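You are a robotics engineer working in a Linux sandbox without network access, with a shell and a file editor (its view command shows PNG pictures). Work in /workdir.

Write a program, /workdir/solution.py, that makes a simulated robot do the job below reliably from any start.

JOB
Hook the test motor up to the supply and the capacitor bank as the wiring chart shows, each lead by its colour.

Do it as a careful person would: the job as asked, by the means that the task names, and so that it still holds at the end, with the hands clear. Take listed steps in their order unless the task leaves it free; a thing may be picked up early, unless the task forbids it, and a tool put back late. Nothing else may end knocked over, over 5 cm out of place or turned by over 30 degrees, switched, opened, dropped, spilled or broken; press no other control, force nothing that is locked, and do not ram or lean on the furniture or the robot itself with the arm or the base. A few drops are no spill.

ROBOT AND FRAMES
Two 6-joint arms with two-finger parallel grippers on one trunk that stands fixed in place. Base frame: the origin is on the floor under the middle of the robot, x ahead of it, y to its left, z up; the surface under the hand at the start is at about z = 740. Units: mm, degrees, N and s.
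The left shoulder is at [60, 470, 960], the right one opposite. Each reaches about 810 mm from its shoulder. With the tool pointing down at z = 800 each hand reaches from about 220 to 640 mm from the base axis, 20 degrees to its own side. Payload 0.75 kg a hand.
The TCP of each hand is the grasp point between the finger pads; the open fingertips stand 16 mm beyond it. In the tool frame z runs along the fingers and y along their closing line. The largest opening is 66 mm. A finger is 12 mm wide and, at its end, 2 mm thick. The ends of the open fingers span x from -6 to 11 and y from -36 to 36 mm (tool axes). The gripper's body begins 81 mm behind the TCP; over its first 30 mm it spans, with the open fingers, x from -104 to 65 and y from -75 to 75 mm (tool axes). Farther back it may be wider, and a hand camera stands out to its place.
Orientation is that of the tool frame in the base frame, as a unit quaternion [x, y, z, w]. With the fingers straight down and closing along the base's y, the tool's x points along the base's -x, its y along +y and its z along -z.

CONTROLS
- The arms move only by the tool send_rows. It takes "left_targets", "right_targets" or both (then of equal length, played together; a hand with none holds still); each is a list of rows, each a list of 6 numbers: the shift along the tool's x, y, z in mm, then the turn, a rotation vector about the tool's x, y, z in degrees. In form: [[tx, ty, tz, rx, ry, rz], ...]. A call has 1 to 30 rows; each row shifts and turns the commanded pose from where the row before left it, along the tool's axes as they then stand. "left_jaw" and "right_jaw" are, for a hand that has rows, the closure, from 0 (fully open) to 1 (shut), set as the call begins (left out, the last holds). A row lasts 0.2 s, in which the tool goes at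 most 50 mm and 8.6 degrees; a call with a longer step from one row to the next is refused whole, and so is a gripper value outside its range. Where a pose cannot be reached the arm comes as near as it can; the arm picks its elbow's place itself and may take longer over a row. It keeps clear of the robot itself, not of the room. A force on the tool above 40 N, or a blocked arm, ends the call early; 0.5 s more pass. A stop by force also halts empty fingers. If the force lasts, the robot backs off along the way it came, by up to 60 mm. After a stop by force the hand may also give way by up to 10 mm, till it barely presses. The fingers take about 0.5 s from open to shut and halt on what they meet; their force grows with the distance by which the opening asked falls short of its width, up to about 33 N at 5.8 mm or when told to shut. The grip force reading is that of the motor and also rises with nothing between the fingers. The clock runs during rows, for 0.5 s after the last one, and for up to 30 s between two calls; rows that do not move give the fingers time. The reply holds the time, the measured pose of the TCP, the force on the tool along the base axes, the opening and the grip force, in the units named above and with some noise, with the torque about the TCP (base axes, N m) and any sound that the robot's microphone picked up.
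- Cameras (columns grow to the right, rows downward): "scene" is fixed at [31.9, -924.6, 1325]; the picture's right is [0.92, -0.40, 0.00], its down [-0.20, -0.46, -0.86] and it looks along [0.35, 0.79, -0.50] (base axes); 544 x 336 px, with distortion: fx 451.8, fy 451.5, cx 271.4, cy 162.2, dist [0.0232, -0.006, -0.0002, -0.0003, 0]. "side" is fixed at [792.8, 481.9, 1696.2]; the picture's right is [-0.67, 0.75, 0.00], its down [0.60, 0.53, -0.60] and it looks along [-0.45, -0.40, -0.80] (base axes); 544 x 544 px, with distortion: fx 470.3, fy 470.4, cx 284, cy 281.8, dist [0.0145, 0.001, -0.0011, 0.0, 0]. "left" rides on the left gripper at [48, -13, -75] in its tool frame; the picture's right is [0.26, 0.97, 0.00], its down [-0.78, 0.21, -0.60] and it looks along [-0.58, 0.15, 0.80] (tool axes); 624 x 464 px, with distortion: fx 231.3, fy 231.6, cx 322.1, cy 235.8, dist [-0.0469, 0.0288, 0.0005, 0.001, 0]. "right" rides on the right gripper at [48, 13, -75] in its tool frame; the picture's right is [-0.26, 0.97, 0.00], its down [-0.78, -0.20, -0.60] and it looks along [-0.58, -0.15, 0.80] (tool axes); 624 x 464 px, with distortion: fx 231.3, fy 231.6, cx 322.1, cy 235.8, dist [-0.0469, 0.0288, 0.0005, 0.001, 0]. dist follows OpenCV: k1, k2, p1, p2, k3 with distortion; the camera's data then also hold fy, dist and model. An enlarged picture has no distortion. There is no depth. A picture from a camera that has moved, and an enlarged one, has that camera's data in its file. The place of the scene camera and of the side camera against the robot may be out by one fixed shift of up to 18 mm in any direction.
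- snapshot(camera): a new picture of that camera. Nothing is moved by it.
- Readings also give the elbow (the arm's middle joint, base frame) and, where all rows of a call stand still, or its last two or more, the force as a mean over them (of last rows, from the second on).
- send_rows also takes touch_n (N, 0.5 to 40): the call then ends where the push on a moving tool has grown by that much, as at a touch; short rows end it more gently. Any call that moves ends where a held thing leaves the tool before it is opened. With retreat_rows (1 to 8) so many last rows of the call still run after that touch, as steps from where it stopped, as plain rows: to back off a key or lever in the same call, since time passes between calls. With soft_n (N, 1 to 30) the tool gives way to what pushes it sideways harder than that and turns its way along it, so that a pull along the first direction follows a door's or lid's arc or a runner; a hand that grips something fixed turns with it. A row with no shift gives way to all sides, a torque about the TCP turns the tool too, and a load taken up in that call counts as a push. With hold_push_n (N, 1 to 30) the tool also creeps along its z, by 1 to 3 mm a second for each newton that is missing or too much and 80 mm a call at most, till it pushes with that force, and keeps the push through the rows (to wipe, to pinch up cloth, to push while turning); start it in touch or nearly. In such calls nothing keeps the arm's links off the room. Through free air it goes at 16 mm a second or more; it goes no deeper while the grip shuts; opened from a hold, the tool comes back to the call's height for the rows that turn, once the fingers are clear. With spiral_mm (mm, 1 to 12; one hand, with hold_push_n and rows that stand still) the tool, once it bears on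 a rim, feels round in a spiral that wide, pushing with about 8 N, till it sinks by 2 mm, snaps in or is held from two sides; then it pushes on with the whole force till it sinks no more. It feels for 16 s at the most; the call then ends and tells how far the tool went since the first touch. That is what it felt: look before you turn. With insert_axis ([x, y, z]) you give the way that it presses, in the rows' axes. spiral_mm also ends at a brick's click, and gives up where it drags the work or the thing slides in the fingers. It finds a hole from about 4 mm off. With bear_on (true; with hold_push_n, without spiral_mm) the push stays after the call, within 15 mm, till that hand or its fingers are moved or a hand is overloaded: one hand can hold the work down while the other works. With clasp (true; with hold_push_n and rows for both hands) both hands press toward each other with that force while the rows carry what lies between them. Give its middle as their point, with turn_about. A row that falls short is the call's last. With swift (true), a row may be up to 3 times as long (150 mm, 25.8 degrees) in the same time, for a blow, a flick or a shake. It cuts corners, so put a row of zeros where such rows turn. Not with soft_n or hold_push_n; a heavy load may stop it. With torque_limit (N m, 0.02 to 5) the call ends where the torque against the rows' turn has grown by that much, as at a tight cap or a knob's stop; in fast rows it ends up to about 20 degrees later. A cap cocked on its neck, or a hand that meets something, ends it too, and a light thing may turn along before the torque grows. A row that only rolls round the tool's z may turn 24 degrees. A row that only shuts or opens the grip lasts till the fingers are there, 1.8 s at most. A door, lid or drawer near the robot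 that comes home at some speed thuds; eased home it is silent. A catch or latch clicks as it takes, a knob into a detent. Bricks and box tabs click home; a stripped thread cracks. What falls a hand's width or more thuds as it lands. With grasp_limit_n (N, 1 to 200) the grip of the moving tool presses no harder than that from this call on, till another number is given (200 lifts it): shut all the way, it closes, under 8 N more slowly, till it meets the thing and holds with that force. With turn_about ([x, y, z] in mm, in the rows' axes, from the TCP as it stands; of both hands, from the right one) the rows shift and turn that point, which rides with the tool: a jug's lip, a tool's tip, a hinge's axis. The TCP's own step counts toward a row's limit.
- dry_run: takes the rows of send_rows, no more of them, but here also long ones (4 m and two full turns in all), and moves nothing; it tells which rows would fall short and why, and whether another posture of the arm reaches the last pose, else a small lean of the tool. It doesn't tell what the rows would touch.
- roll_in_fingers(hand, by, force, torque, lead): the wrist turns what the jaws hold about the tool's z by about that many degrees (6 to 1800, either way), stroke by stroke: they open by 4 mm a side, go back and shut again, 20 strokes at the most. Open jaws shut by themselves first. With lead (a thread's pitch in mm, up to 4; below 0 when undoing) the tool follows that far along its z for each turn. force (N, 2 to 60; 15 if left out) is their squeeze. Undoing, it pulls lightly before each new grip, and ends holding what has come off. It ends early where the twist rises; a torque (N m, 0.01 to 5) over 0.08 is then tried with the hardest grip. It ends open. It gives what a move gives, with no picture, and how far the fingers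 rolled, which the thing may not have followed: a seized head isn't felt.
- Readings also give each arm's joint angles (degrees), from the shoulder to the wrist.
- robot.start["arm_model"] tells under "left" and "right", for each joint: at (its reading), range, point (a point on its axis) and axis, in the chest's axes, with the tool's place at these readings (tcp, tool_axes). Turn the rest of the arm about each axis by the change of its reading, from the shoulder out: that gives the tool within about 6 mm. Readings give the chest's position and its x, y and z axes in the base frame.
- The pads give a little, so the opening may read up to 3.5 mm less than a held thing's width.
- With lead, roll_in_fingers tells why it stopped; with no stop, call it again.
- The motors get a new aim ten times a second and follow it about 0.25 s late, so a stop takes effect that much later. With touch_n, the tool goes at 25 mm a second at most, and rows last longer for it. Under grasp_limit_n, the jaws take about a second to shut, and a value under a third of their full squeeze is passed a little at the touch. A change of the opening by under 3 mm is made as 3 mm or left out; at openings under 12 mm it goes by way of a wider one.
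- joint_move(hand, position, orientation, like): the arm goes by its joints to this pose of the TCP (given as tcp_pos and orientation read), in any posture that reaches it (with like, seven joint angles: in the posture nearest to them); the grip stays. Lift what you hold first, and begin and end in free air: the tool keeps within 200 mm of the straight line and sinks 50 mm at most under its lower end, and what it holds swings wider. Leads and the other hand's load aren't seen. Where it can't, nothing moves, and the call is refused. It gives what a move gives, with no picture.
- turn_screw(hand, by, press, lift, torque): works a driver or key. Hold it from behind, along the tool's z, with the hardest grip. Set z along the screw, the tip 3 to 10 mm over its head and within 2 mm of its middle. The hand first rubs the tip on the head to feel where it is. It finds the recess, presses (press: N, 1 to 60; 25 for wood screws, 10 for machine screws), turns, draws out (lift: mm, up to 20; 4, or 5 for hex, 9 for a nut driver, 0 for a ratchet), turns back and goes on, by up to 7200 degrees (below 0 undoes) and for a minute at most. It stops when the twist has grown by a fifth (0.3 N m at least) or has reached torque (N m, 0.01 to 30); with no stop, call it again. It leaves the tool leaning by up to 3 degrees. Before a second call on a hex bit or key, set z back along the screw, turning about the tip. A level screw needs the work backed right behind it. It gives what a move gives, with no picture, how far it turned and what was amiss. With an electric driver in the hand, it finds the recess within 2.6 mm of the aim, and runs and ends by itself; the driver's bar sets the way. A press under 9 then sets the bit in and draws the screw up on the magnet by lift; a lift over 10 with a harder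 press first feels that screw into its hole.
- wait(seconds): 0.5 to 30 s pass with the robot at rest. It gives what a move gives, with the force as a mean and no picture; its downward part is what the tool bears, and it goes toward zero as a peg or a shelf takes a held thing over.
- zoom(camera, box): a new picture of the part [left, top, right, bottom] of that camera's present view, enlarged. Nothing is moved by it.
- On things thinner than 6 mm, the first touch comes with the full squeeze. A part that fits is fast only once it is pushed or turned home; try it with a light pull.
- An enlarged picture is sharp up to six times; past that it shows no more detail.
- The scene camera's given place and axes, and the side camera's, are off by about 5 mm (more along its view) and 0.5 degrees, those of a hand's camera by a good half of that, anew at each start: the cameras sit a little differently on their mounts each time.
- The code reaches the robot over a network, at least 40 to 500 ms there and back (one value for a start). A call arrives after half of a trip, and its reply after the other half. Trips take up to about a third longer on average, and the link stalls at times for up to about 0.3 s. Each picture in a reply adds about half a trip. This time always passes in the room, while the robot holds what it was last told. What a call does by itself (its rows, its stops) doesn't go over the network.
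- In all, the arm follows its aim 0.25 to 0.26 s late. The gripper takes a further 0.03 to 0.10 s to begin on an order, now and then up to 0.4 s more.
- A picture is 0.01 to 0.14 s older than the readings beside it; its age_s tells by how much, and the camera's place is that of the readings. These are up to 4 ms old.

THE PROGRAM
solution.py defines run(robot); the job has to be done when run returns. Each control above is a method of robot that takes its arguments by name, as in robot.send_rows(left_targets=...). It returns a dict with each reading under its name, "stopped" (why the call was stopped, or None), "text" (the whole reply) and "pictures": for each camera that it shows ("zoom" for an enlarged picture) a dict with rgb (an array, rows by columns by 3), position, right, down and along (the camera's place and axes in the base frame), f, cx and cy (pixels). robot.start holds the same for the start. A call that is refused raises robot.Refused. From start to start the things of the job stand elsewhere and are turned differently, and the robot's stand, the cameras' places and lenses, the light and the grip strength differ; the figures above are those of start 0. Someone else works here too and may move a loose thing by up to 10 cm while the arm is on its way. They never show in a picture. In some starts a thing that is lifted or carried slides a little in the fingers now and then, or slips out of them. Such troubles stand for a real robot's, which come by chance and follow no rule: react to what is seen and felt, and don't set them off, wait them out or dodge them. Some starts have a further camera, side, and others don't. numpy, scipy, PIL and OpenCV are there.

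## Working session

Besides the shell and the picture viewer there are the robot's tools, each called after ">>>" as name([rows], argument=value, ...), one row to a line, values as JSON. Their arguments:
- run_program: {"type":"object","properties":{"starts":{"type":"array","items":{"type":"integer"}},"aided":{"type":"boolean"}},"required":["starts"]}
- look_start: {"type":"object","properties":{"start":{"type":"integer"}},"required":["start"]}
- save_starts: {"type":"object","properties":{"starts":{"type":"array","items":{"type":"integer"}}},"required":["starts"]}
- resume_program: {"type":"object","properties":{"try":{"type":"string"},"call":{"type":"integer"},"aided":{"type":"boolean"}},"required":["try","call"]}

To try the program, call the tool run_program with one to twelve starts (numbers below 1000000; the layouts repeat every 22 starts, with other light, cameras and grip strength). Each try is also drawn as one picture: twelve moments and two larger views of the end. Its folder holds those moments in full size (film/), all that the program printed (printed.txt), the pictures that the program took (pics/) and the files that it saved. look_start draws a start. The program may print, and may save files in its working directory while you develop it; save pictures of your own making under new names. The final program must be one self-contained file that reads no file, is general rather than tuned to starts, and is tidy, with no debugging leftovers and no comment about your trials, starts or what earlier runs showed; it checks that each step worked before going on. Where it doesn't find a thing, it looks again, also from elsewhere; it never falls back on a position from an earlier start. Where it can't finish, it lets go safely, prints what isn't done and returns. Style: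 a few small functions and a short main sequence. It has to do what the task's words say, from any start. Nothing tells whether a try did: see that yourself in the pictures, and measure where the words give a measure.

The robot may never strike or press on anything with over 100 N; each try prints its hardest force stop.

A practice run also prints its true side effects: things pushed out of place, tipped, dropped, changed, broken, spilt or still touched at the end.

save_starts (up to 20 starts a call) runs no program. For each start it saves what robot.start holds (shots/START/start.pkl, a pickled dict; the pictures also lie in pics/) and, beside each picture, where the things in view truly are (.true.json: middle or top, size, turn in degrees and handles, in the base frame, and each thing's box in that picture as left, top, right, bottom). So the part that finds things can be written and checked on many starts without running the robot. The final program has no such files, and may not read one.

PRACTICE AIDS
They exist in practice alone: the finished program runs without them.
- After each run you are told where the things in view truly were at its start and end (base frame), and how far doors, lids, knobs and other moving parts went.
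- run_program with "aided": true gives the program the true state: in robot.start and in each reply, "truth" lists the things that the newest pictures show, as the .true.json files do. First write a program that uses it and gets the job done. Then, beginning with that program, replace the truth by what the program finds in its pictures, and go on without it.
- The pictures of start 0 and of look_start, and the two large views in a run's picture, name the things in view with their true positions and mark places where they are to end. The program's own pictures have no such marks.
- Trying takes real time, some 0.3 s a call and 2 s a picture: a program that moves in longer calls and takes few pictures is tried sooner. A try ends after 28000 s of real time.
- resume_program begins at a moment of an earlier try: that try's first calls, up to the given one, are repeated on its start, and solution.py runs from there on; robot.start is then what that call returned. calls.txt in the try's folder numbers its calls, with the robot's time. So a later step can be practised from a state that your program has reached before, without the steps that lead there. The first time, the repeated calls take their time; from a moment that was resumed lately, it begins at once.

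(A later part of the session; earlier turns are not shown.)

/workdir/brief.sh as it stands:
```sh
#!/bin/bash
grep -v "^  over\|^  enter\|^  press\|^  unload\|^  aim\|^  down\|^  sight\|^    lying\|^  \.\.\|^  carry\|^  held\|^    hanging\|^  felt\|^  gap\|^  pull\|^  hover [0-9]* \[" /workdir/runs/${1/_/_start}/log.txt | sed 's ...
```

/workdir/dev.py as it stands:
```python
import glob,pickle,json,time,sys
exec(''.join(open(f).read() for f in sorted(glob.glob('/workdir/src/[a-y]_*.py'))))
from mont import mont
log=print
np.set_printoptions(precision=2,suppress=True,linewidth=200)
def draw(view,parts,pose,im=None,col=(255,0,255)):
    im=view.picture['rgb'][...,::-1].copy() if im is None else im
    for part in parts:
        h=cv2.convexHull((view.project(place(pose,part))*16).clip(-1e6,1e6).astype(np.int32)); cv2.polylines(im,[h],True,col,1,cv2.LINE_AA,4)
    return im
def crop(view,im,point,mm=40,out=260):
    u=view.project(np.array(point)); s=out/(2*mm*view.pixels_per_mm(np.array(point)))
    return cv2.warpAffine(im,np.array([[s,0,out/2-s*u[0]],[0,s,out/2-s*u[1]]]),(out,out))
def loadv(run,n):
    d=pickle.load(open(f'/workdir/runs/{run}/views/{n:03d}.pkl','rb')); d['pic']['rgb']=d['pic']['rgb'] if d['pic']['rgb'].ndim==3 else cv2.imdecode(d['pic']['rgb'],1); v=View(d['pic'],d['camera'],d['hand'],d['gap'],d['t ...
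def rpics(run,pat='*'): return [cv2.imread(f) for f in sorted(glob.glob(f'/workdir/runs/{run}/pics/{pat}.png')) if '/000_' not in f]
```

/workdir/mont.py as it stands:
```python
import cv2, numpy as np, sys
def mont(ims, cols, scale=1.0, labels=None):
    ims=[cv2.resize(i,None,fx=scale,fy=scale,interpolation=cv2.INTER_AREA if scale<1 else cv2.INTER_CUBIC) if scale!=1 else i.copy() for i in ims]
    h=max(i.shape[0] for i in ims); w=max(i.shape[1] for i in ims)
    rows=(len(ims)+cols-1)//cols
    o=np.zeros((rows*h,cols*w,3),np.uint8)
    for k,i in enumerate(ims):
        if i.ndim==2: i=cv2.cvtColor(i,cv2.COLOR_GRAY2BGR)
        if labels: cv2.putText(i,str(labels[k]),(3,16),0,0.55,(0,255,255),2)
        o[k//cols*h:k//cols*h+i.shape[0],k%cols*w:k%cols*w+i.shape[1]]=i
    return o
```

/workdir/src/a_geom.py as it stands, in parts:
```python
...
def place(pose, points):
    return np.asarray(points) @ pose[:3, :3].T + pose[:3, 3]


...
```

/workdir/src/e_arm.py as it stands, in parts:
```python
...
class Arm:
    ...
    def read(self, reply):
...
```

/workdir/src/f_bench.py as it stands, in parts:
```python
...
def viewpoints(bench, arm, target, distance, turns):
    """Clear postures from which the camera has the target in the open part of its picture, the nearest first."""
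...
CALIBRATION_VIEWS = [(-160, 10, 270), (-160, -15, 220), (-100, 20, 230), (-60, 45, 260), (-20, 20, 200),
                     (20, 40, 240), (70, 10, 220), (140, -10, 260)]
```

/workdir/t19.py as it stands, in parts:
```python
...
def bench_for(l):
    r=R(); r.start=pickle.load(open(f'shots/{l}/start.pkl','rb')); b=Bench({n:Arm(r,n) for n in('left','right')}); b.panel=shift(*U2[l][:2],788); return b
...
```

View /workdir/v/a.png

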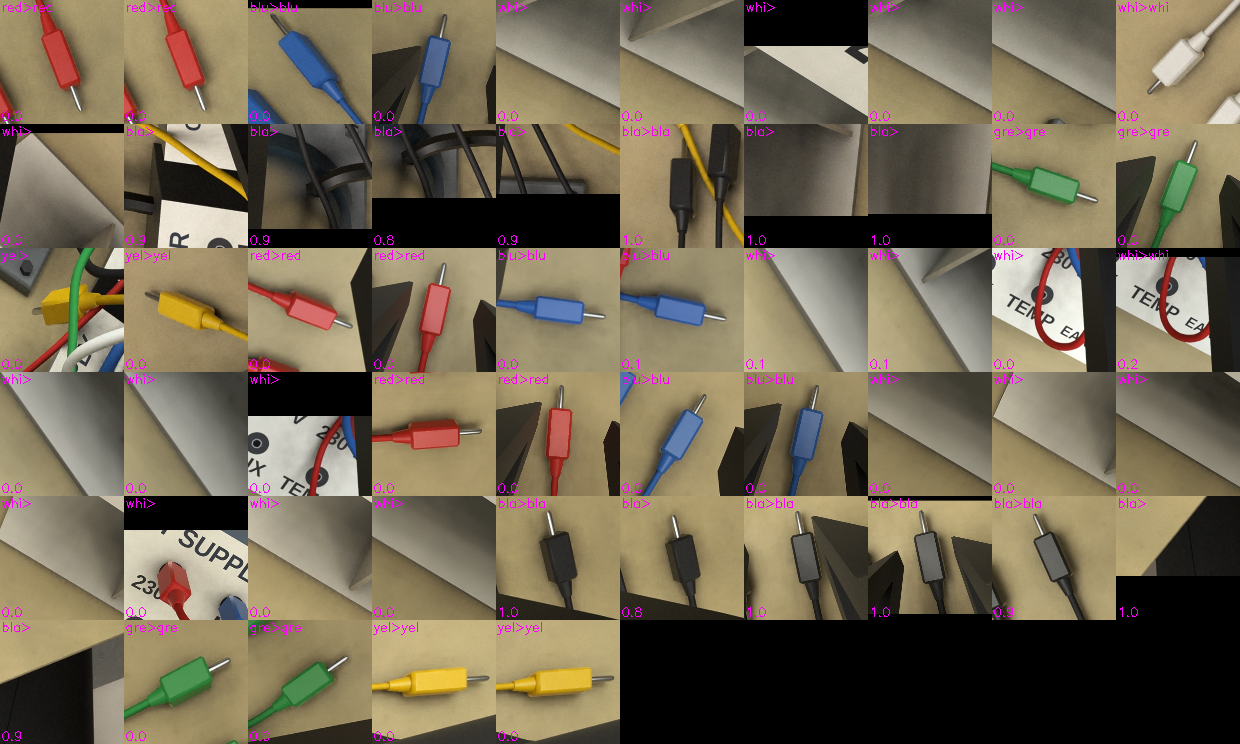

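```bash
cd /workdir && sed -n 1,12p t19.py; cat > t41.py <<'E'
from dev import *
exec(open('t19.py').read().split('\nfor ')[0].split('if __name__')[0])
for l in range(22):
    b=bench_for(l); out=[]
    for arm in b.arms.values():
        s=''
        for heading, lean, distance in CALIBRATION_VIEWS:
            turns = [((heading + change) * arm.side, lean) for change in (0, -20, 20)]
            s+='x' if viewpoints(b, arm, place(b.panel, (-20, 80 * arm.side, 0)), distance, turns) else '.'
        out.append(s)
    print(l,b.panel[:2,3].round(),out)
E
python3 t41.py
```

```text
from dev import *
class R: pass
def bench_for(l):
    r=R(); r.start=pickle.load(open(f'shots/{l}/start.pkl','rb')); b=Bench({n:Arm(r,n) for n in('left','right')}); b.panel=shift(*U2[l][:2],788); return b
U2=pickle.load(open('U2.pkl','rb')); PL=pickle.load(open('plugs.pkl','rb'))
if __name__=='__main__':
    print(U2[0],PL[0])
0 [337. -36.] ['xxxxxxxx', 'xxxxxxxx']
1 [383. -61.] ['xxxxxxxx', 'xxxxxxxx']
2 [393.  60.] ['xxxxxxxx', 'xxxxxxxx']
3 [ 392. -106.] ['.xxxxx.x', 'xxxxxxxx']
4 [513. -58.] ['.xxxxx.x', 'xxxxxxxx']
5 [439. -32.] ['xxxxxxxx', 'xxxxxxxx']
6 [455.  99.] ['xxxxxxxx', '.xxxxx.x']
7 [441.  -2.] ['xxxxxxxx', 'xxxxxxxx']
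8 [446. 102.] ['xxxxxxxx', '.xxxxx.x']
9 [354.  67.] ['xxxxxxxx', 'xxxxxxxx']
10 [403.  17.] ['xxxxxxxx', 'xxxxxxxx']
11 [414.  49.] ['xxxxxxxx', 'xxxxxxxx']
12 [462.  74.] ['xxxxxxxx', '.xxxxx.x']
13 [497.  41.] ['xxxxxxxx', '.xxxxx.x']
14 [515.  -0.] ['.xxxxx.x', '.xxxxx.x']
15 [457.  22.] ['xxxxxxxx', '.xxxxxxx']
16 [389. -59.] ['xxxxxxxx', 'xxxxxxxx']
17 [504.  47.] ['xxxxxxxx', '.xxxxx.x']
18 [395. -60.] ['xxxxxxxx', 'xxxxxxxx']
19 [442. -34.] ['.xxxxxxx', 'xxxxxxxx']
20 [433. -10.] ['xxxxxxxx', 'xxxxxxxx']
21 [391.  64.] ['xxxxxxxx', 'xxxxxxxx']
```

>>> run_program(starts=[26,28,66,33])

```text
start 26: the program ran to its end; ended at 1771 s after 938 calls; force stops 2, the hardest at 41 N; side effects: none; picture: runs/021_start26/film.png
truly, at the start (base frame, mm): red test lead middle [564.0, 274.0, 743.0]; red test plug middle [694.0, 304.0, 746.0], turned -87.0 degrees; red test plug middle [697.0, 259.0, 746.0], turned -87.0 degrees; blue test lead middle [498.0, 445.0, 743.0]; blue test plug middle [630.0, 424.0, 746.0], turned -109.0 degrees; blue test plug middle [616.0, 381.0, 746.0], turned -109.0 degrees; green test lead middle [458.0, 211.0, 743.0]; green test plug middle [566.0, 222.0, 746.0], turned -64.0 degrees; green test plug middle [586.0, 181.0, 746.0], turned -64.0 degrees; white test lead middle [403.0, -309.0, 743.0]; white test plug middle [536.0, -298.0, 746.0], turned -95.0 degrees; white test plug middle [533.0, -342.0, 746.0], turned -95.0 degrees; black test lead middle [547.0, -433.0, 743.0]; black test plug middle [669.0, -378.0, 746.0], turned -75.0 degrees; black test plug middle [681.0, -422.0, 746.0], turned -75.0 degrees; yellow test lead middle [557.0, -202.0, 764.0]
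truly, at the end (base frame, mm): red test lead middle [558.0, 42.0, 816.0]; red test plug middle [501.0, 115.0, 804.0], turned 91.0 degrees; red test plug middle [501.0, -8.0, 795.0], turned -1.0 degrees; blue test lead middle [560.0, 11.0, 815.0]; blue test plug middle [501.0, 73.0, 803.0], turned 100.0 degrees; blue test plug middle [501.0, -50.0, 795.0], turned 11.0 degrees; green test lead middle [499.0, -185.0, 822.0]; green test plug middle [503.0, 19.0, 797.0], turned -145.0 degrees; green test plug middle [442.0, -374.0, 755.0], turned -63.0 degrees; white test lead middle [522.0, 20.0, 845.0]; white test plug middle [461.0, 115.0, 803.0], turned -179.0 degrees; white test plug middle [461.0, -8.0, 795.0], turned 0.0 degrees; black test lead middle [342.0, -286.0, 755.0]; black test plug middle [386.0, -123.0, 747.0], turned -20.0 degrees; black test plug middle [463.0, -400.0, 746.0], turned 91.0 degrees; yellow test lead middle [532.0, -121.0, 831.0]
Not done: the black lead is not plugged into COM.
Not done: the black lead is not plugged into Z1.
Not done: the green lead is not plugged into EARTH.
Not done: the green lead is not plugged into PE.

start 28: the program ran to its end; ended at 1316 s after 731 calls; force stops 0; side effects: none; picture: runs/021_start28/film.png
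truly, at the start (base frame, mm): red test lead middle [424.0, 473.0, 743.0]; red test plug middle [553.0, 510.0, 746.0], turned -84.0 degrees; red test plug middle [558.0, 465.0, 746.0], turned -84.0 degrees; blue test lead middle [520.0, 542.0, 743.0]; blue test plug middle [643.0, 589.0, 746.0], turned -76.0 degrees; blue test plug middle [654.0, 545.0, 746.0], turned -76.0 degrees; green test lead middle [449.0, 360.0, 743.0]; green test plug middle [546.0, 351.0, 746.0], turned -61.0 degrees; green test plug middle [568.0, 311.0, 746.0], turned -61.0 degrees; white test lead middle [346.0, -212.0, 743.0]; white test plug middle [477.0, -185.0, 746.0], turned -88.0 degrees; white test plug middle [479.0, -230.0, 746.0], turned -88.0 degrees; black test lead middle [537.0, -296.0, 744.0]; black test plug middle [664.0, -261.0, 746.0], turned -83.0 degrees; black test plug middle [670.0, -305.0, 746.0], turned -83.0 degrees; yellow test lead middle [413.0, -356.0, 743.0]
truly, at the end (base frame, mm): red test lead middle [522.0, 183.0, 876.0]; red test plug middle [451.0, 142.0, 795.0], turned 49.0 degrees; red test plug middle [451.0, 265.0, 803.0], turned 87.0 degrees; blue test lead middle [494.0, 147.0, 914.0]; blue test plug middle [451.0, 100.0, 795.0], turned 41.0 degrees; blue test plug middle [451.0, 223.0, 803.0], turned 88.0 degrees; green test lead middle [228.0, -243.0, 722.0]; green test plug middle [301.0, -257.0, 749.0], turned -144.0 degrees; green test plug middle [356.0, -284.0, 746.0], turned -25.0 degrees; white test lead middle [445.0, 244.0, 838.0]; white test plug middle [411.0, 265.0, 803.0], turned 180.0 degrees; white test plug middle [411.0, 142.0, 795.0], turned 128.0 degrees; black test lead middle [511.0, 52.0, 884.0]; black test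 plug middle [451.0, -23.0, 803.0], turned 89.0 degrees; black test plug middle [451.0, 58.0, 795.0], turned -171.0 degrees; yellow test lead middle [486.0, 18.0, 869.0]
Not done: the green lead is not plugged into EARTH.
Not done: the green lead is not plugged into PE.

start 66: the program ran to its end; ended at 1608 s after 880 calls; force stops 0; side effects: none; picture: runs/021_start66/film.png
truly, at the start (base frame, mm): red test lead middle [278.0, 359.0, 745.0]; red test plug middle [412.0, 359.0, 747.0], turned -103.0 degrees; red test plug middle [404.0, 315.0, 746.0], turned -98.0 degrees; blue test lead middle [292.0, 400.0, 744.0]; blue test plug middle [383.0, 487.0, 746.0], turned -65.0 degrees; blue test plug middle [423.0, 453.0, 746.0], turned -62.0 degrees; green test lead middle [340.0, 243.0, 743.0]; green test plug middle [472.0, 218.0, 746.0], turned -111.0 degrees; green test plug middle [456.0, 176.0, 746.0], turned -111.0 degrees; white test lead middle [422.0, -354.0, 744.0]; white test plug middle [546.0, -297.0, 746.0], turned -74.0 degrees; white test plug middle [551.0, -339.0, 746.0], turned -80.0 degrees; black test lead middle [455.0, -414.0, 744.0]; black test plug middle [586.0, -439.0, 746.0], turned -110.0 degrees; black test plug middle [571.0, -482.0, 746.0], turned -111.0 degrees; yellow test lead middle [341.0, -353.0, 745.0]
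truly, at the end (base frame, mm): red test lead middle [421.0, 34.0, 880.0]; red test plug middle [351.0, -8.0, 795.0], turned 1.0 degrees; red test plug middle [351.0, 115.0, 804.0], turned 87.0 degrees; blue test lead middle [288.0, 8.0, 814.0]; blue test plug middle [351.0, 73.0, 803.0], turned -8.0 degrees; blue test plug middle [351.0, -50.0, 795.0], turned 102.0 degrees; green test lead middle [381.0, 30.0, 859.0]; green test plug middle [311.0, 73.0, 803.0], turned 128.0 degrees; green test plug middle [311.0, -50.0, 795.0], turned 39.0 degrees; white test lead middle [385.0, 61.0, 870.0]; white test plug middle [311.0, -8.0, 795.0], turned 140.0 degrees; white test plug middle [311.0, 115.0, 803.0], turned 149.0 degrees; black test lead middle [238.0, -310.0, 758.0]; black test plug middle [366.0, -402.0, 746.0], turned 99.0 degrees; black test plug middle [251.0, -128.0, 746.0], turned 168.0 degrees; yellow test lead middle [386.0, -140.0, 845.0]
Not done: the black lead is not plugged into COM.
Not done: the black lead is not plugged into Z1.

start 33: the program ran to its end; ended at 2100 s after 1147 calls; force stops 1, the hardest at 40 N; side effects: none; picture: runs/021_start33/film.png
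truly, at the start (base frame, mm): red test lead middle [360.0, 409.0, 743.0]; red test plug middle [485.0, 457.0, 746.0], turned -78.0 degrees; red test plug middle [494.0, 413.0, 746.0], turned -78.0 degrees; blue test lead middle [489.0, 615.0, 743.0]; blue test plug middle [610.0, 558.0, 746.0], turned -124.0 degrees; blue test plug middle [585.0, 521.0, 746.0], turned -124.0 degrees; green test lead middle [417.0, 297.0, 743.0]; green test plug middle [520.0, 298.0, 746.0], turned -63.0 degrees; green test plug middle [541.0, 258.0, 746.0], turned -63.0 degrees; white test lead middle [515.0, -89.0, 743.0]; white test plug middle [632.0, -149.0, 746.0], turned -126.0 degrees; white test plug middle [606.0, -185.0, 746.0], turned -126.0 degrees; black test lead middle [495.0, -381.0, 743.0]; black test plug middle [624.0, -419.0, 746.0], turned -116.0 degrees; black test plug middle [604.0, -459.0, 746.0], turned -116.0 degrees; yellow test lead middle [393.0, -294.0, 743.0]
truly, at the end (base frame, mm): red test lead middle [476.0, 133.0, 870.0]; red test plug middle [401.0, 92.0, 795.0], turned 22.0 degrees; red test plug middle [401.0, 215.0, 803.0], turned 88.0 degrees; blue test lead middle [468.0, 95.0, 888.0]; blue test plug middle [401.0, 50.0, 795.0], turned 12.0 degrees; blue test plug middle [401.0, 173.0, 803.0], turned 86.0 degrees; green test lead middle [430.0, 243.0, 803.0]; green test plug middle [345.0, 378.0, 748.0], turned -93.0 degrees; green test plug middle [362.0, 93.0, 798.0], turned -21.0 degrees; white test lead middle [379.0, 293.0, 800.0]; white test plug middle [326.0, 404.0, 746.0], turned 135.0 degrees; white test plug middle [372.0, 123.0, 796.0], turned 21.0 degrees; black test lead middle [474.0, -23.0, 837.0]; black test plug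 middle [401.0, 8.0, 795.0], turned -172.0 degrees; black test plug middle [401.0, -73.0, 803.0], turned 89.0 degrees; yellow test lead middle [435.0, -21.0, 851.0]
Not done: the white lead is not plugged into TEMP.
Not done: the green lead is not plugged into EARTH.
```

```bash
cd /workdir && cp -r src src_021; ./brief.sh 021_26 | grep -v "^ plugs\|^ catch"; echo; ./brief.sh 021_28 | grep -v "^ plugs\|^ catch"
```

```text
panel [526  -56  788  0  0  0]
[506.1 -44.1 788.7 0  0  1.3] [-2.1 -0.5 0.5 3.3 1.2 0.3 -2.8 -2.5 -3.3 0.2 -0  0  ] [0.7 0.2 -0.5 -0.1 -2.4 0.6 2  1.7 -0  -0.2 0.1 0.1]
['red', 'black', 'blue', 'white', 'yellow', 'green']
CP red call 39 clock 89.7 view 17
 plan 0.0 left (35, 0, 0) [20.5 54.7 68.9 -32.9 25.5 -134.4]
CP red call 66 clock 119.7 view 28
CP red call 93 clock 180.1 view 31
 !! stopped send_rows it sank and bears again, or is held from two sides; the com plug_in
 seated U1
CP red call 118 clock 223.9 view 35
 !! stopped send_rows it sank and bears again, or is held from two sides; the com plug_in
 seated 230 V
CP black call 139 clock 258.6 view 39
 plan 0.0 right (35, 0, 0) [1.7 50.3 77.8 23.1 21.8 146.8]
CP black call 165 clock 292.1 view 51
 setback the hanging plug is not in sight
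CP black call 182 clock 339.1 view 52
 setback the hanging plug is not in sight
CP black call 194 clock 357.9 view 54
 setback the hanging plug is not in sight
CP black call 206 clock 377.1 view 56
 setback the hanging plug is not in sight
CP blue call 221 clock 409.1 view 57
 plan -3.5 left (28, 0, 0) [3.2 42.5 91.5 17.2 18.7 147.2]
CP blue call 244 clock 446.9 view 65
CP blue call 271 clock 513.6 view 68
 !! stopped send_rows it sank and bears again, or is held from two sides; the com plug_in
 seated U2
CP blue call 290 clock 550.6 view 72
 !! stopped send_rows it sank and bears again, or is held from two sides; the com plug_in
 seated N
CP white call 314 clock 590.8 view 76
 plan -8.67 right (35, 0, 26) [9.8 33.5 119.7 138.3 21  66.4]
CP white call 342 clock 629.1 view 89
CP white call 369 clock 695.9 view 92
 !! stopped send_rows it sank and bears again, or is held from two sides; the com plug_in
 !! stopped send_rows force at 41 N (the reading bear
 setback stopped in row 2 (right hand): force at 41 N 
CP white call 393 clock 729.7 view 96
 !! stopped send_rows force at 40 N (the reading move
 setback stopped in row 2 (left hand): force at 40 N 
CP white call 403 clock 747.2 view 96
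CP white call 423 clock 792.1 view 99
 !! stopped send_rows it sank and bears again, or is held from two sides; the com plug_in
 seated TH
CP white call 448 clock 836.7 view 103
 !! stopped send_rows it sank and bears again, or is held from two sides; the com plug_in
 seated TEMP
CP yellow call 473 clock 876.3 view 107
 plan -18.0 right (15, 0, 0) [20.2 53.9 63.5 -14.7 57.3 -119.1]
CP yellow call 497 clock 906.1 view 118
CP yellow call 524 clock 965.0 view 121
CP yellow call 550 clock 1023.7 view 124
 setback the plug does not show between the fingers
CP yellow call 580 clock 1073.5 view 132
CP yellow call 605 clock 1130.8 view 135
 !! stopped send_rows it sank and bears again, or is held from two sides; the com plug_in
 setback the plug does not show between the fingers
CP yellow call 641 clock 1188.0 view 143
CP yellow call 665 clock 1244.1 view 146
 !! stopped send_rows it sank and bears again, or is held from two sides; the com plug_in
 seated Z2
CP yellow call 688 clock 1292.4 view 150
 !! stopped send_rows it sank and bears again, or is held from two sides; the com plug_in
 seated 20 uF
CP green call 713 clock 1336.6 view 154
 plan -20.97 left (0, 0, 0) [28.5 56.1 58.1 -3.3 64.6 -127.4]
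CP green call 731 clock 1360.4 view 159
 setback the hanging plug is not in sight
CP green call 747 clock 1396.4 view 160
CP green call 767 clock 1434.3 view 163
CP green call 792 clock 1491.1 view 166
 !! stopped send_rows it sank and bears again, or is held from two sides; the com plug_in
 setback the plug does not show between the fingers
CP green call 827 clock 1542.1 view 174
 setback the hanging plug is not in sight
CP green call 846 clock 1583.1 view 177
CP green call 866 clock 1622.8 view 180
 !! stopped send_rows it sank and bears again, or is held from two sides; the com plug_in
 setback the plug has slipped, the fingers are 9.8 mm apart

panel [438  80  788  0  0  5]
[449  103.9 788.3 0  0  0.9] [0.6 0.5 -0.6 -2.4 1.7 -1.6 2.9 -1.5 3  -0.6 0.2 0.1] [0.7 -0.6 1  -0.6 -2.7 1.3 2.4 1  -2.6 -0.1 0.1 0.1]
['red', 'blue', 'black', 'white', 'green', 'yellow']
CP red call 39 clock 93.6 view 17
 plan -4.32 left (35, 0, 12) [8  33.4 115.1 -88.5 17.7 -79.7]
CP red call 65 clock 121.5 view 29
CP red call 90 clock 179.6 view 32
 !! stopped send_rows it sank and bears again, or is held from two sides; the com plug_in
 seated U1
CP red call 112 clock 223.1 view 36
 !! stopped send_rows it sank and bears again, or is held from two sides; the com plug_in
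 seated 230 V
CP blue call 136 clock 259.4 view 40
 plan -3.5 left (28, 0, 0) [-6.5 45.2 84.9 -9.1 21.1 -159.3]
CP blue call 159 clock 287.3 view 48
CP blue call 184 clock 346.6 view 51
 !! stopped send_rows it sank and bears again, or is held from two sides; the com plug_in
 seated U2
CP blue call 203 clock 384.3 view 55
 !! stopped send_rows it sank and bears again, or is held from two sides; the com plug_in
 seated N
CP black call 239 clock 451.9 view 63
 plan 0.0 right (35, 0, 0) [22.3 53  72.1 -26.1 25.7 -141.6]
CP black call 335 clock 552.2 view 127
 setback the hanging plug is not in sight
CP black call 355 clock 600.0 view 129
CP black call 374 clock 640.0 view 132
 !! stopped send_rows it sank and bears again, or is held from two sides; the com plug_in
 seated Z1
CP black call 409 clock 708.9 view 140
 !! stopped send_rows it sank and bears again, or is held from two sides; the com plug_in
 seated COM
CP white call 434 clock 750.5 view 144
 plan 0.0 right (35, 0, 0) [38.4 34.4 113.3 -83.1 22.5 -67.3]
CP white call 459 clock 789.9 view 153
CP white call 484 clock 846.8 view 156
 !! stopped send_rows it sank and bears again, or is held from two sides; the com plug_in
 seated TH
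CP white call 508 clock 900.8 view 160
 !! stopped send_rows it sank and bears again, or is held from two sides; the com plug_in
 seated TEMP
CP green call 531 clock 939.0 view 164
 plan -21.84 left (0, 0, 0) [17.2 48.3 73.1 2.4 57  -131.9]
CP green call 550 clock 962.0 view 171
 setback the hanging plug is not in sight
CP green call 566 clock 998.6 view 172
 setback the hanging plug is not in sight
CP green call 576 clock 1016.2 view 173
CP green call 595 clock 1053.7 view 176
 !! stopped send_rows the held thing left the tool; the commanded pose is now the move
 setback stopped in row 14 (left hand): the held thing left the tool; the commanded pose is now the measured one
CP green call 602 clock 1066.9 view 176
 !! stopped send_rows the arm was blocked; the commanded pose is now the measured move
 setback stopped in row 17 (right hand): the arm was blocked; the commanded pose is now the measured one
CP yellow call 631 clock 1127.7 view 179
 plan -3.3 right (35, 8, 0) [11.7 35.6 110.5 85.8 17.4 71.9]
CP yellow call 658 clock 1169.3 view 187
CP yellow call 685 clock 1235.9 view 190
 !! stopped send_rows it sank and bears again, or is held from two sides; the com plug_in
 seated Z2
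CP yellow call 708 clock 1277.8 view 194
 !! stopped send_rows it sank and bears again, or is held from two sides; the com plug_in
 seated 20 uF
```

```bash
cd /workdir && ./brief.sh 021_66 | grep -v "^ plugs\|^ catch"; echo; ./brief.sh 021_33 | grep -v "^ plugs\|^ catch"
```

```text
panel [366  -76  788  0  0  5]
[345.2 -46.7 789.2 0  0  0.1] [-0.1 0.1 -0.1 -1.3 3.2 -0.7 1.3 -1.2 -4.9 -0.2 0  -0  ] [-0.9 -0.4 -0.4 3.5 2  -2.1 1.1 -1.7 -9.9 0.1 0.1 0.1]
['red', 'black', 'blue', 'white', 'green', 'yellow']
CP red call 43 clock 100.3 view 19
 plan 0.0 left (35, 0, 0) [32.9 22.7 143.5 -141  19.9 -14  ]
CP red call 65 clock 128.5 view 27
 flipped [36  11.3 151.1 -127.1 20  -27.9] [30.3 -8.8 104.7 0  84.1 -170  ]
 setback it found no way there; nothing moved
CP red call 72 clock 134.8 view 27
 flipped [40.8 0.2 158.3 -111.5 20.7 -42.7] [30.4 -14.6 110.5 0  84.1 -170  ]
 setback it found no way there; nothing moved
CP red call 79 clock 140.4 view 27
 flipped [40.9 -1.4 158.8 -111.4 20.5 -43  ] [31.6 -21.6 116.6 0  84.9 -170  ]
 setback it found no way there; nothing moved
CP red call 86 clock 145.6 view 27
CP red call 114 clock 205.9 view 30
 !! stopped send_rows it sank and bears again, or is held from two sides; the com plug_in
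 seated U1
CP red call 138 clock 249.2 view 34
 !! stopped send_rows it sank and bears again, or is held from two sides; the com plug_in
 seated 230 V
CP black call 158 clock 284.5 view 38
 plan -1.3 right (35, 0, 0) [12.4 37.7 106.6 -75.7 16.7 -79.4]
CP black call 182 clock 309.4 view 50
 setback the hanging plug is not in sight
CP black call 198 clock 347.7 view 51
 setback the hanging plug is not in sight
CP black call 208 clock 365.3 view 52
 setback the hanging plug is not in sight
CP black call 222 clock 386.8 view 55
 setback the hanging plug is not in sight
CP blue call 237 clock 419.8 view 56
 plan 0.0 left (35, 0, 0) [20.7 24.4 138  -74.3 32.4 -29.8]
CP blue call 260 clock 452.0 view 64
 flipped [14.9 -1  156.6 -31.6 27.1 -72.2] [0.7 -16.4 112.1 0  84.3 -170  ]
CP blue call 286 clock 511.2 view 67
 !! stopped send_rows it sank and bears again, or is held from two sides; the com plug_in
 seated U2
CP blue call 305 clock 548.1 view 71
 !! stopped send_rows it sank and bears again, or is held from two sides; the com plug_in
 seated N
CP white call 327 clock 584.7 view 75
 plan 0.0 right (35, 0, 0) [5.8 46.3 87.4 41.6 51.9 66.8]
CP white call 360 clock 622.0 view 92
CP white call 388 clock 689.8 view 95
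 !! stopped send_rows it sank and bears again, or is held from two sides; the com plug_in
 !! stopped send_rows it sank and bears again, or is held from two sides; the com plug_in
 setback the plug does not go in
CP white call 476 clock 846.6 view 111
 setback the fingers did not close on the hanging plug
CP white call 500 clock 895.8 view 114
CP white call 521 clock 936.6 view 117
 !! stopped send_rows it sank and bears again, or is held from two sides; the com plug_in
 !! stopped send_rows it sank and bears again, or is held from two sides; the com plug_in
 setback the plug does not show between the fingers
CP white call 579 clock 1036.5 view 129
CP white call 605 clock 1097.3 view 132
 !! stopped send_rows it sank and bears again, or is held from two sides; the com plug_in
 seated TH
CP white call 649 clock 1180.7 view 140
 !! stopped send_rows it sank and bears again, or is held from two sides; the com plug_in
 seated TEMP
CP green call 673 clock 1221.9 view 144
 plan -14.45 left (28, 0, -12) [29.5 31.3 125.9 165.3 16.1 27.7]
CP green call 696 clock 1257.2 view 150
CP green call 722 clock 1323.9 view 153
 !! stopped send_rows it sank and bears again, or is held from two sides; the com plug_in
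 seated PE
CP green call 750 clock 1372.4 view 157
 !! stopped send_rows it sank and bears again, or is held from two sides; the com plug_in
 seated EARTH
CP yellow call 775 clock 1412.5 view 161
 plan 0.0 right (35, 0, 0) [7.1 40.4 100.4 40.1 53.3 52.7]
CP yellow call 807 clock 1451.6 view 176
CP yellow call 833 clock 1515.7 view 179
 !! stopped send_rows it sank and bears again, or is held from two sides; the com plug_in
 seated Z2
CP yellow call 859 clock 1563.2 view 183
 seated 20 uF

panel [394  40  788  0  0  0]
[397.9 49.7 788.5 0  0  -0.7] [0.5 -0.2 0.4 -1.4 0.2 -0.7 1.4 1.1 -1.9 -0  -0.1 -0.1] [-0.8 -0.4 0  1.9 2.3 -2.1 1.7 1.8 3.8 -0.3 -0  -0.1]
['red', 'blue', 'black', 'white', 'green', 'yellow']
CP red call 43 clock 101.7 view 19
 plan -1.26 left (35, 0, 0) [14.5 28.4 127.9 -118.6 16.7 -36.3]
CP red call 65 clock 130.2 view 28
CP red call 90 clock 190.8 view 31
 !! stopped send_rows it sank and bears again, or is held from two sides; the com plug_in
 seated U1
CP red call 110 clock 234.6 view 35
 !! stopped send_rows it sank and bears again, or is held from two sides; the com plug_in
 seated 230 V
CP blue call 129 clock 269.5 view 39
 plan 0.0 left (35, 0, 0) [-16.6 40.1 100.1 63.6 28.2 80.3]
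CP blue call 153 clock 305.4 view 47
CP blue call 181 clock 377.9 view 50
 !! stopped send_rows it sank and bears again, or is held from two sides; the com plug_in
 seated U2
CP blue call 208 clock 430.2 view 54
 !! stopped send_rows it sank and bears again, or is held from two sides; the com plug_in
 seated N
CP black call 229 clock 463.9 view 58
 setback no plug is in sight and within reach
CP black call 364 clock 611.8 view 154
 plan -3.5 right (28, 0, 0) [8.5 40.4 96.4 -41.2 23.2 -109.1]
CP black call 420 clock 675.7 view 187
CP black call 445 clock 736.3 view 190
 !! stopped send_rows it sank and bears again, or is held from two sides; the com plug_in
 seated Z1
CP black call 480 clock 811.4 view 198
 !! stopped send_rows it sank and bears again, or is held from two sides; the com plug_in
 seated COM
CP white call 505 clock 863.1 view 202
 plan -10.36 right (28, 0, 0) [38.2 61.9 51.4 -32.4 59.3 -92.3]
CP white call 565 clock 959.7 view 229
CP white call 592 clock 1023.3 view 232
 !! stopped send_rows it sank and bears again, or is held from two sides; the com plug_in
 !! stopped send_rows force at 40 N (the reading move
 setback stopped in row 12 (right hand): force at 40 N 
CP white call 622 clock 1070.0 view 236
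 !! stopped send_rows it sank and bears again, or is held from two sides; the com plug_in
 seated TH
CP white call 647 clock 1117.2 view 240
 !! stopped send_rows it sank and bears again, or is held from two sides; the com plug_in
 !! stopped send_rows it sank and bears again, or is held from two sides; the com plug_in
 setback the plug does not go in
CP white call 721 clock 1272.8 view 256
 !! stopped send_rows the arm was blocked; the commanded pose is now the measured bear
 setback stopped in row 6 (right hand): the arm was blocked; the commanded pose is now the measured one
CP white call 741 clock 1309.7 view 257
 setback the plug does not come out
CP green call 764 clock 1349.1 view 258
 plan -19.88 left (0, 0, 0) [21.1 42.7 85  1.4 52  -132.8]
CP green call 789 clock 1389.8 view 268
CP green call 816 clock 1450.3 view 271
CP green call 841 clock 1509.7 view 274
 !! stopped send_rows it sank and bears again, or is held from two sides; the com plug_in
 setback the plug does not go in
CP green call 920 clock 1670.0 view 290
CP green call 945 clock 1730.6 view 293
 !! stopped send_rows it sank and bears again, or is held from two sides; the com plug_in
 seated PE
CP green call 968 clock 1772.7 view 297
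 setback the plug does not show between the fingers
CP green call 1003 clock 1833.7 view 305
 !! stopped send_rows the arm was blocked; the commanded pose is now the measured bear
 setback stopped in row 8 (right hand): the arm was blocked; the commanded pose is now the measured one
CP green call 1023 clock 1870.2 view 306
 setback the plug does not come out
CP yellow call 1047 clock 1910.8 view 307
 plan -4.0 right (35, 0, -12) [30.9 34.7 113.5 -89.3 18.2 -80.9]
CP yellow call 1075 clock 1950.7 view 319
CP yellow call 1102 clock 2012.1 view 322
 !! stopped send_rows it sank and bears again, or is held from two sides; the com plug_in
 seated Z2
CP yellow call 1125 clock 2059.0 view 326
 !! stopped send_rows it sank and bears again, or is held from two sides; the com plug_in
 seated 20 uF
```

```bash
cd /workdir && cat t34.py t35.py; grep "hanging\|  catch" runs/021_start26/log.txt | cut -c1-150 | head -30; python3 t34.py 021_26 51 52 53 54 55 56 159 174 175 176
```

```text
from dev import *
import sys
ims=[]
for a in sys.argv[1:]:
    if '_' in a: run=a.replace('_','_start'); continue
    n=int(a); v=loadv(run,n); im=v.picture['rgb'][...,::-1].copy(); pl=v.d['loc'].get('plug')
    if pl is not None: im=draw(v,PLUG,pl,im)
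    cv2.putText(im,run[9:]+':'+str(n),(5,25),0,0.9,(0,255,0),2); ims.append(cv2.resize(im,(312,232),interpolation=cv2.INTER_AREA))
cv2.imwrite('v/a.png',mont(ims,4))
from dev import *
import sys
ims=[]
for a in sys.argv[1:]:
    if '_' in a: run=a.replace('_','_start'); continue
    n=int(a); v=loadv(run,n); im=v.picture['rgb'][...,::-1].copy()
    if v.d['caller']=='loose_view':
        im=cv2.resize(im[:232,156:468],None,fx=2,fy=2,interpolation=cv2.INTER_CUBIC)
    cv2.putText(im,run[9:]+':'+str(n),(5,25),0,0.9,(0,255,0),2); ims.append(cv2.resize(im,(312,232),interpolation=cv2.INTER_AREA))
cv2.imwrite('v/a.png',mont(ims,4))
    hanging [28] [395.4  47.5 918.8] [  1.  -15.9  -2.9   1.6   2.9  -4.5] score 1.48 [1.  1.  0.5]
    hanging [28, 29] [394.9  44.5 920.4] [ 2.9  0.5 -1.6  1.9  1.2 -2.5] score 1.45 [0.9 0.8 0.8]
    hanging [28, 29, 30] [394.4  42.9 921.1] [ 1.6  0.5 -0.6  2.2  0.2 -2.3] score 1.45 [0.8 0.4 0.6]
  catch [ 0.6  0.4  1.8 -0.3  0.  -0.1] [ 45.6  33.3  80.8  55.8  43.6 -81.2]
    hanging [51] [402.9 -58.8 919.9] [-11.9  20.8  -0.8  10.4  -3.5  -5.6] score 0.71 [0.4 0.5 0. ]
 setback the hanging plug is not in sight
    hanging [52] [405.1 -65.6 921.2] [-15.9  24.5  -2.7   7.2  -1.7 -13.7] score 0.72 [0.4 0.6 0.1]
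    hanging [52, 53] [406.6 -68.8 920.3] [-3.2  1.4  0.9  0.5 -1.7 36.1] score 0.73 [0.2 0.7 0.2]
 setback the hanging plug is not in sight
    hanging [54] [402.7 -65.2 921. ] [-14.7  22.2  -2.4   6.8  -3.3  -7.6] score 0.78 [0.4 0.6 0.3]
    hanging [54, 55] [402.5 -67.8 917.1] [ -2.7  -0.3   3.9  -0.3   0.8 -19.3] score 0.73 [0.2 0.7 0.2]
 setback the hanging plug is not in sight
    hanging [56] [394.6 -31.7 910.1] [ 12.9  11.    3.7  -5.7   1.6 -10.4] score 0.58 [0.3 0.7 0.1]
 setback the hanging plug is not in sight
    hanging [65] [404.1  58.9 919.4] [-12.6 -23.3  -3.6   1.9   3.3  -6.6] score 1.41 [1.  1.  0.5]
    hanging [65, 66] [403.5  55.2 921.3] [ 3.6  0.5 -1.9  2.2  1.3 -5.5] score 1.3 [0.9 0.7 0.6]
    hanging [65, 66, 67] [402.2  50.9 923.4] [ 4.3  1.4 -2.   3.1 -2.2 -1. ] score 1.33 [0.7 0.5 0.7]
  catch [ 0.2 -0.   0.3 -0.1 -0.2  0.2] [ 45.6  34.6  77.7  54.2  43.8 -78.3]
    hanging [89] [403.9 -36.2 916.2] [ 9.9 21.8  0.9 -0.6  1.8 10.4] score 1.08 [0.7 0.7 0.7]
    hanging [89, 90] [405.  -39.6 916. ] [-3.4  1.1  0.2 -3.  -1.8 28. ] score 1.0 [0.6 0.5 0.4]
    hanging [89, 90, 91] [402.8 -33.1 917.8] [ 6.5 -2.2 -1.9 -1.8  0.   9.7] score 1.0 [0.6 0.4 0.3]
  catch [ 0.5 -0.   0.  -0.1 -0.   0.1] [ 46.1  35.1  78.2  52.8  44.5 -84.9]
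    hanging [96] [384.3  37.3 930.7] [19.2 -3.4  1.2 11.9 -1.3 13.5] score 1.29 [0.9 0.8 0.7]
    hanging [96, 97] [383.8  34.2 932.9] [ 3.   0.5 -2.2 11.9 -3.7 10.4] score 1.25 [0.9 0.6 0.5]
    hanging [96, 97, 98] [383.5  33.4 933.3] [ 0.8  0.3 -0.4 11.7 -3.8 10.7] score 1.17 [0.9 0.6 0.3]
  catch [ 0.4 -0.2  0.1  0.1  0.1  0.1] [ 47.4  27.2  88.5  55.1  36.  -75.9]
    hanging [118] [381.1 -39.4 918.3] [10.9 -1.  -0.4 12.6 -0.9 15.4] score 1.42 [0.8 0.8 0.7]
    hanging [118, 119] [379.6 -25.1 923.7] [14.2 -1.4 -5.4 11.8 -2.1 -0.2] score 1.14 [0.7 0.7 0.7]
    hanging [118, 119, 120] [379.9 -25.7 923.5] [-0.6  0.3  0.3 12.  -0.9 -1.1] score 1.23 [0.6 0.5 0.4]
  catch [ 1.6 -1.   1.1  0.3  0.1 -0.1] [ 48.6  29.   87.9  55.2  36.8 -83.4]
```

View /workdir/v/a.png

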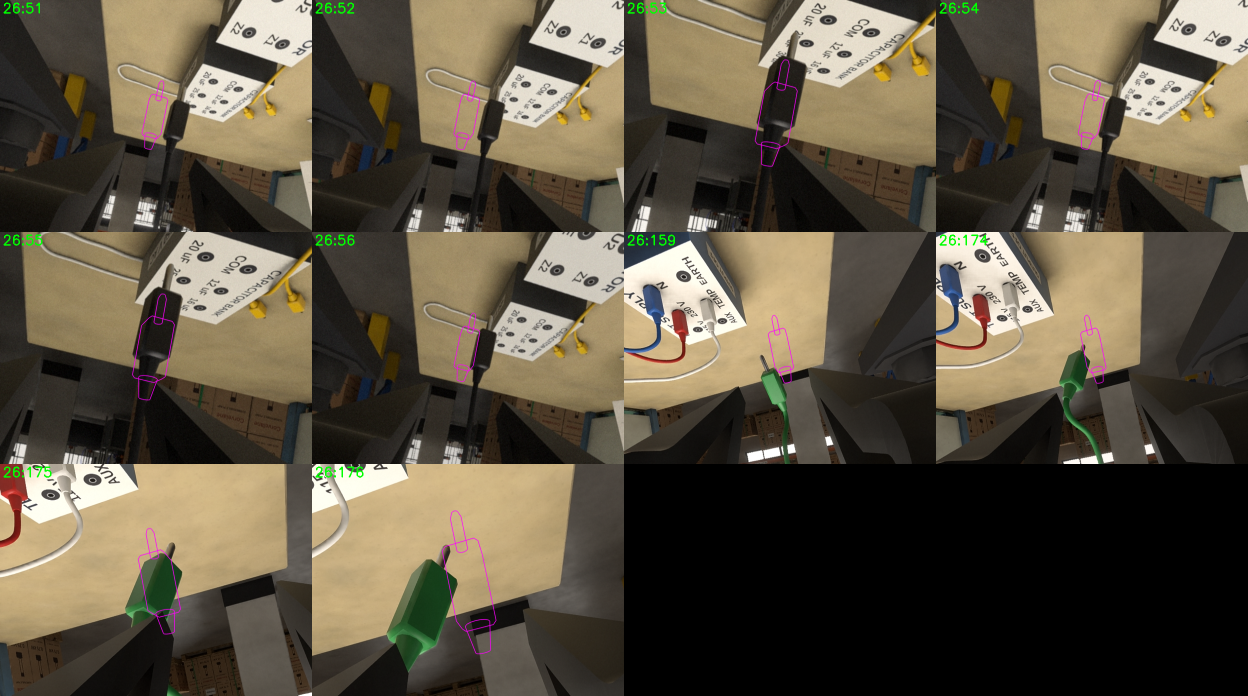

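```bash
cd /workdir && python3 t34.py 021_28 127 128 129 130 171 172 173 174 021_66 50 51 52 53 111 112 113 114; grep "  held" runs/021_start{26,28,66,33}/log.txt | sed 's/runs.021_start//; s/.log.txt:  held//; s/  */ /g' | awk 'NR%2==0' | cut -c1-80 | paste - - | head -60
```

```text
26 31 [ 0.7 -0.3 -2.4 0.5 1.5 0.5] [0.5 0.6 0.7] 12.0	26 35 [-1.8 -0. -2. 0.6 0.2 0.8] [0.5 0.5 0.8] 11.8
26 50 [ 1.8 -0.2 -1.1 -1. 0. -0.6] [1. 0.2 0.8] 12.0	26 68 [-2. -0.7 1.8 -0. -2.5 -0. ] [0.4 0.8 0.2] 12.0
26 72 [ 0.9 0.1 -3. 0.4 -0.2 0.2] [0.4 0.4 0.8] 11.8	26 88 [-3.3 0.1 -1. 1.1 -0.7 0.8] [0.3 0.6 0.8] 11.8
26 94 [-6.1 0.6 -2.3 -0.1 -3.3 -1. ] [0.3 0.6 0.3] 11.8	26 101 [ 0.4 -0.1 -0.8 0.7 -6.1 0.5] [0.6 0.4 0.6] 11.8
26 105 [ 0.5 -0.3 -0.8 -0.4 -2.5 0.7] [0.7 0.6 0.9] 11.8	26 126 [-2.8 -0. -0.8 0.8 1.1 0.9] [0.4 0.5 0.9] 11.8
26 130 [ 1. 0.9 1.2 0. 1. -1.8] [0.4 0.1 0.3] 11.8	26 137 [ 2.3 0.9 -4.6 -3.4 1.3 -0. ] [0.4 0.7 0.2] 11.8
26 141 [-0.4 0.9 -8.3 -2. 0.5 -0.6] [0.5 0.2 0.1] 11.8	26 148 [-2. 0.4 0.7 -0.8 4.8 0.2] [0.4 0.5 0.6] 11.8
26 152 [-3.3 -0.4 -3.4 1.2 1.4 2.1] [0.5 0.6 0.6] 11.8	26 168 [ 2.5 -0.7 -4.6 2.2 14.6 -1.1] [0.4 0.7 0.4] 12.0
26 172 [-0.5 -2.4 -9.1 3.3 5.7 0.1] [0.2 0.5 0.3] 11.8	26 182 [ 5.6 -0.8 -7. -0.6 -4.6 -2.7] [0.4 0.7 0.3] 11.0
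26 186 [ 11.9 -1.4 -10.6 -2.9 -10.6 -0.8] [0.5 0.6 0.4] 10.3	26 190 [ 10.4 -0.5 -12.4 1.3 -8.1 -1.4] [0.5 0.7 0.6] 10.1
28 32 [-0.9 0.5 -0.3 -0.2 -0.1 -1. ] [0.5 0.6 0.8] 11.8	28 36 [-0.6 1. -1.4 0.2 1.2 -1.7] [0.8 0.4 0.8] 11.8
28 47 [-3.9 1. -1.2 -1.1 -0.6 -1. ] [0.6 0.5 0.8] 11.8	28 53 [ 0.3 0.3 -1.2 0.9 1.2 1.2] [0.4 0.5 0.8] 11.8
28 57 [-3.8 0.9 -1.4 -0.2 -0.8 -1.9] [0.7 0.4 0.7] 11.8	28 61 [-3.9 1. -1.6 -0.1 1.6 -1.7] [0.6 0.4 0.8] 11.8
28 132 [-1.7 0.8 0.6 0.5 1.8 1.9] [0.7 0.8 0.7] 11.8	28 136 [-2.1 0.8 -0.1 1.9 -4.5 1.4] [0.7 1. 0.8] 11.8
28 140 [ 0.2 0.5 -0.7 0.6 0.4 -0.5] [0.9 0.5 0.8] 11.8	28 152 [1.3 0.5 1.1 1.4 0.1 2.1] [0.8 0.5 1. ] 11.8
28 158 [ 1.2 0.7 1.1 1.1 -0.5 -0.9] [0.5 0.6 0. ] 11.8	28 162 [-0.3 0.7 0.6 0.3 -2.7 0.2] [0.6 0.8 0.5] 11.8
28 190 [-0. 0.9 -0. 0.6 -0.4 -2.4] [0.6 0.7 0.7] 11.8	28 194 [-0.5 0.6 -1.6 0.7 0.6 0.3] [0.5 0.6 0.8] 11.8
66 26 [ 2.3 0.5 1.4 -0.6 1.1 -0.6] [0.5 0.5 0.8] 12.0	66 32 [ 1.7 0.4 1. -0. -1.7 0.4] [0.7 0.7 0.6] 11.8
66 36 [ 1.8 0.5 1.4 0.1 1.5 -2.4] [0.6 0.6 0.8] 11.8	66 63 [ 0. 0.7 1.1 0.1 -0.2 -1.8] [0.5 0.5 0.7] 11.8
66 69 [ 1.5 0.4 -0.3 0.1 -3. -0.3] [0.5 0.6 0.5] 11.8	66 73 [-0. 0.6 0.5 -0.1 -1.4 -3.4] [0.6 0.4 0.9] 11.8
66 95 [ 0.7 0.5 1.4 0.1 -0.5 1.4] [0.6 0.7 0.2] 11.8	66 99 [ 0.6 0.4 0.9 -0.6 3.3 1.1] [0.7 0.7 0.2] 11.8
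66 103 [-1.1 0. 0. 0.1 4.9 -0.1] [0.6 0.4 0.2] 11.8	66 107 [-0. 0. -1. 2.2 8.1 0.7] [0.5 0.6 0.2] 11.8
66 117 [ 0.8 -0.4 0.5 0.1 9. 1.9] [0.6 0.9 0. ] 11.8	66 121 [ 0.9 -0.6 -2.7 3.2 9.2 0. ] [0.5 0.7 0.1] 11.8
66 125 [ 2.1 -0.5 -6.6 2.2 7.1 -0.6] [0.2 0.2 0.1] 11.8	66 132 [-4.2 0.2 -0.3 0.6 1.2 3.9] [0.6 0.7 0.1] 11.8
66 136 [-3.1 0.7 -1.4 1.3 -1.2 0.5] [0.3 0.8 0. ] 11.8	66 140 [-0.6 0.1 -0.6 0.3 -2.1 -0.2] [0.6 0.4 0.7] 11.8
66 149 [-2.3 0.5 -1.8 -0. -0.7 0.2] [0.4 0.5 0.8] 12.0	66 155 [-0.5 0.2 -0.4 0.6 -1.1 0.1] [0.5 0.5 0.8] 11.8
66 159 [-2.1 0.5 -2.2 0.6 -1.9 -1.5] [0.6 0.8 0.8] 11.8	66 179 [-0.1 0.5 2.1 -1.1 6.1 -2.5] [0.7 0.6 0.8] 12.0
66 183 [ 0.9 0.7 0.1 1.1 -2. 0.5] [0.7 0.3 0.7] 11.8	33 27 [ 0.2 0. -2.4 0.1 -0.6 -2. ] [0.7 0.5 0.8] 11.7
33 33 [-1.7 -0.2 0.1 1. -0.7 1.6] [0.5 0.6 0.8] 11.7	33 37 [-0.5 0.1 -2.6 0.3 -0.9 -2.1] [0.6 0.4 0.8] 11.7
33 50 [-1.2 -0.1 -3.5 0.5 0. -1. ] [0.3 0.7 0.7] 12.0	33 54 [-2. 0.1 -2. 0.2 -0.2 -3. ] [0.6 0.4 0.8] 11.7
33 186 [-0.5 0. -3.6 0. -2.5 -0.8] [0.9 0.6 0.8] 11.7	33 192 [ 1.9 0.2 0.3 0.5 0.4 -1.3] [0.9 0.7 0.7] 11.7
33 196 [ 1.5 0.2 0.4 0.2 0.9 -2. ] [0.9 0.6 0.8] 11.7	33 200 [-2.3 -0.2 -4.4 1.1 -1.9 -0.3] [0.5 0.5 0.8] 11.7
33 232 [-0.2 0. -1.3 1.3 -0.3 1.7] [0.5 0.6 0.1] 11.7	33 236 [-1.6 -0.2 -1.4 0. 4.9 0.3] [0.5 0.5 0.1] 11.7
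33 240 [ 1.8 -0.2 -3.5 -0.2 -9.7 -0.1] [0.7 1. 0.2] 11.7	33 244 [ 1.8 -0.3 -4.6 -0.6 0.2 -0.6] [0.7 0.6 0.8] 11.7
33 248 [ 1.5 -0.3 -4.7 -0.1 2.5 0.1] [0.6 1. 0.5] 11.7	33 252 [ 1.5 -0.2 -5. -0.1 3.5 0.2] [0.6 0.9 0.4] 11.7
33 274 [-1.7 0.1 -3.7 -0.9 1.5 2.2] [0.3 0.5 0.3] 11.7	33 278 [ 2.3 0.5 -4.4 -0.8 4.2 1.4] [0.1 0.6 0.4] 11.7
33 282 [ -0.8 1.4 -13. 1. -0.8 0.8] [0.3 0.6 0.2] 11.7	33 286 [ 1. 1.6 -15.7 0. 2.2 -0.5] [0.3 0.6 0.3] 11.7
33 293 [ 0. -0.3 -2.2 -0.9 -5.4 -0.1] [0.4 1. 0.7] 11.7	33 297 [-0.5 0. 1.8 -0.7 1.9 -1.6] [0.6 0.7 0.8] 11.7
33 301 [ 3.5 0.7 3.2 -1.3 2.8 1.2] [0.2 0.3 0.3] 11.7	33 318 [-0.5 -0.1 -0.6 0.7 1.6 2.8] [0.6 0.5 0.8] 12.0
33 324 [ 1.2 -0.3 0.3 -0.6 -0.1 -2.6] [0.5 0.5 0.7] 11.7	33 328 [-1.8 -0.2 -1.5 1.1 3.3 3.8] [0.5 0.7 0.8] 11.7
```

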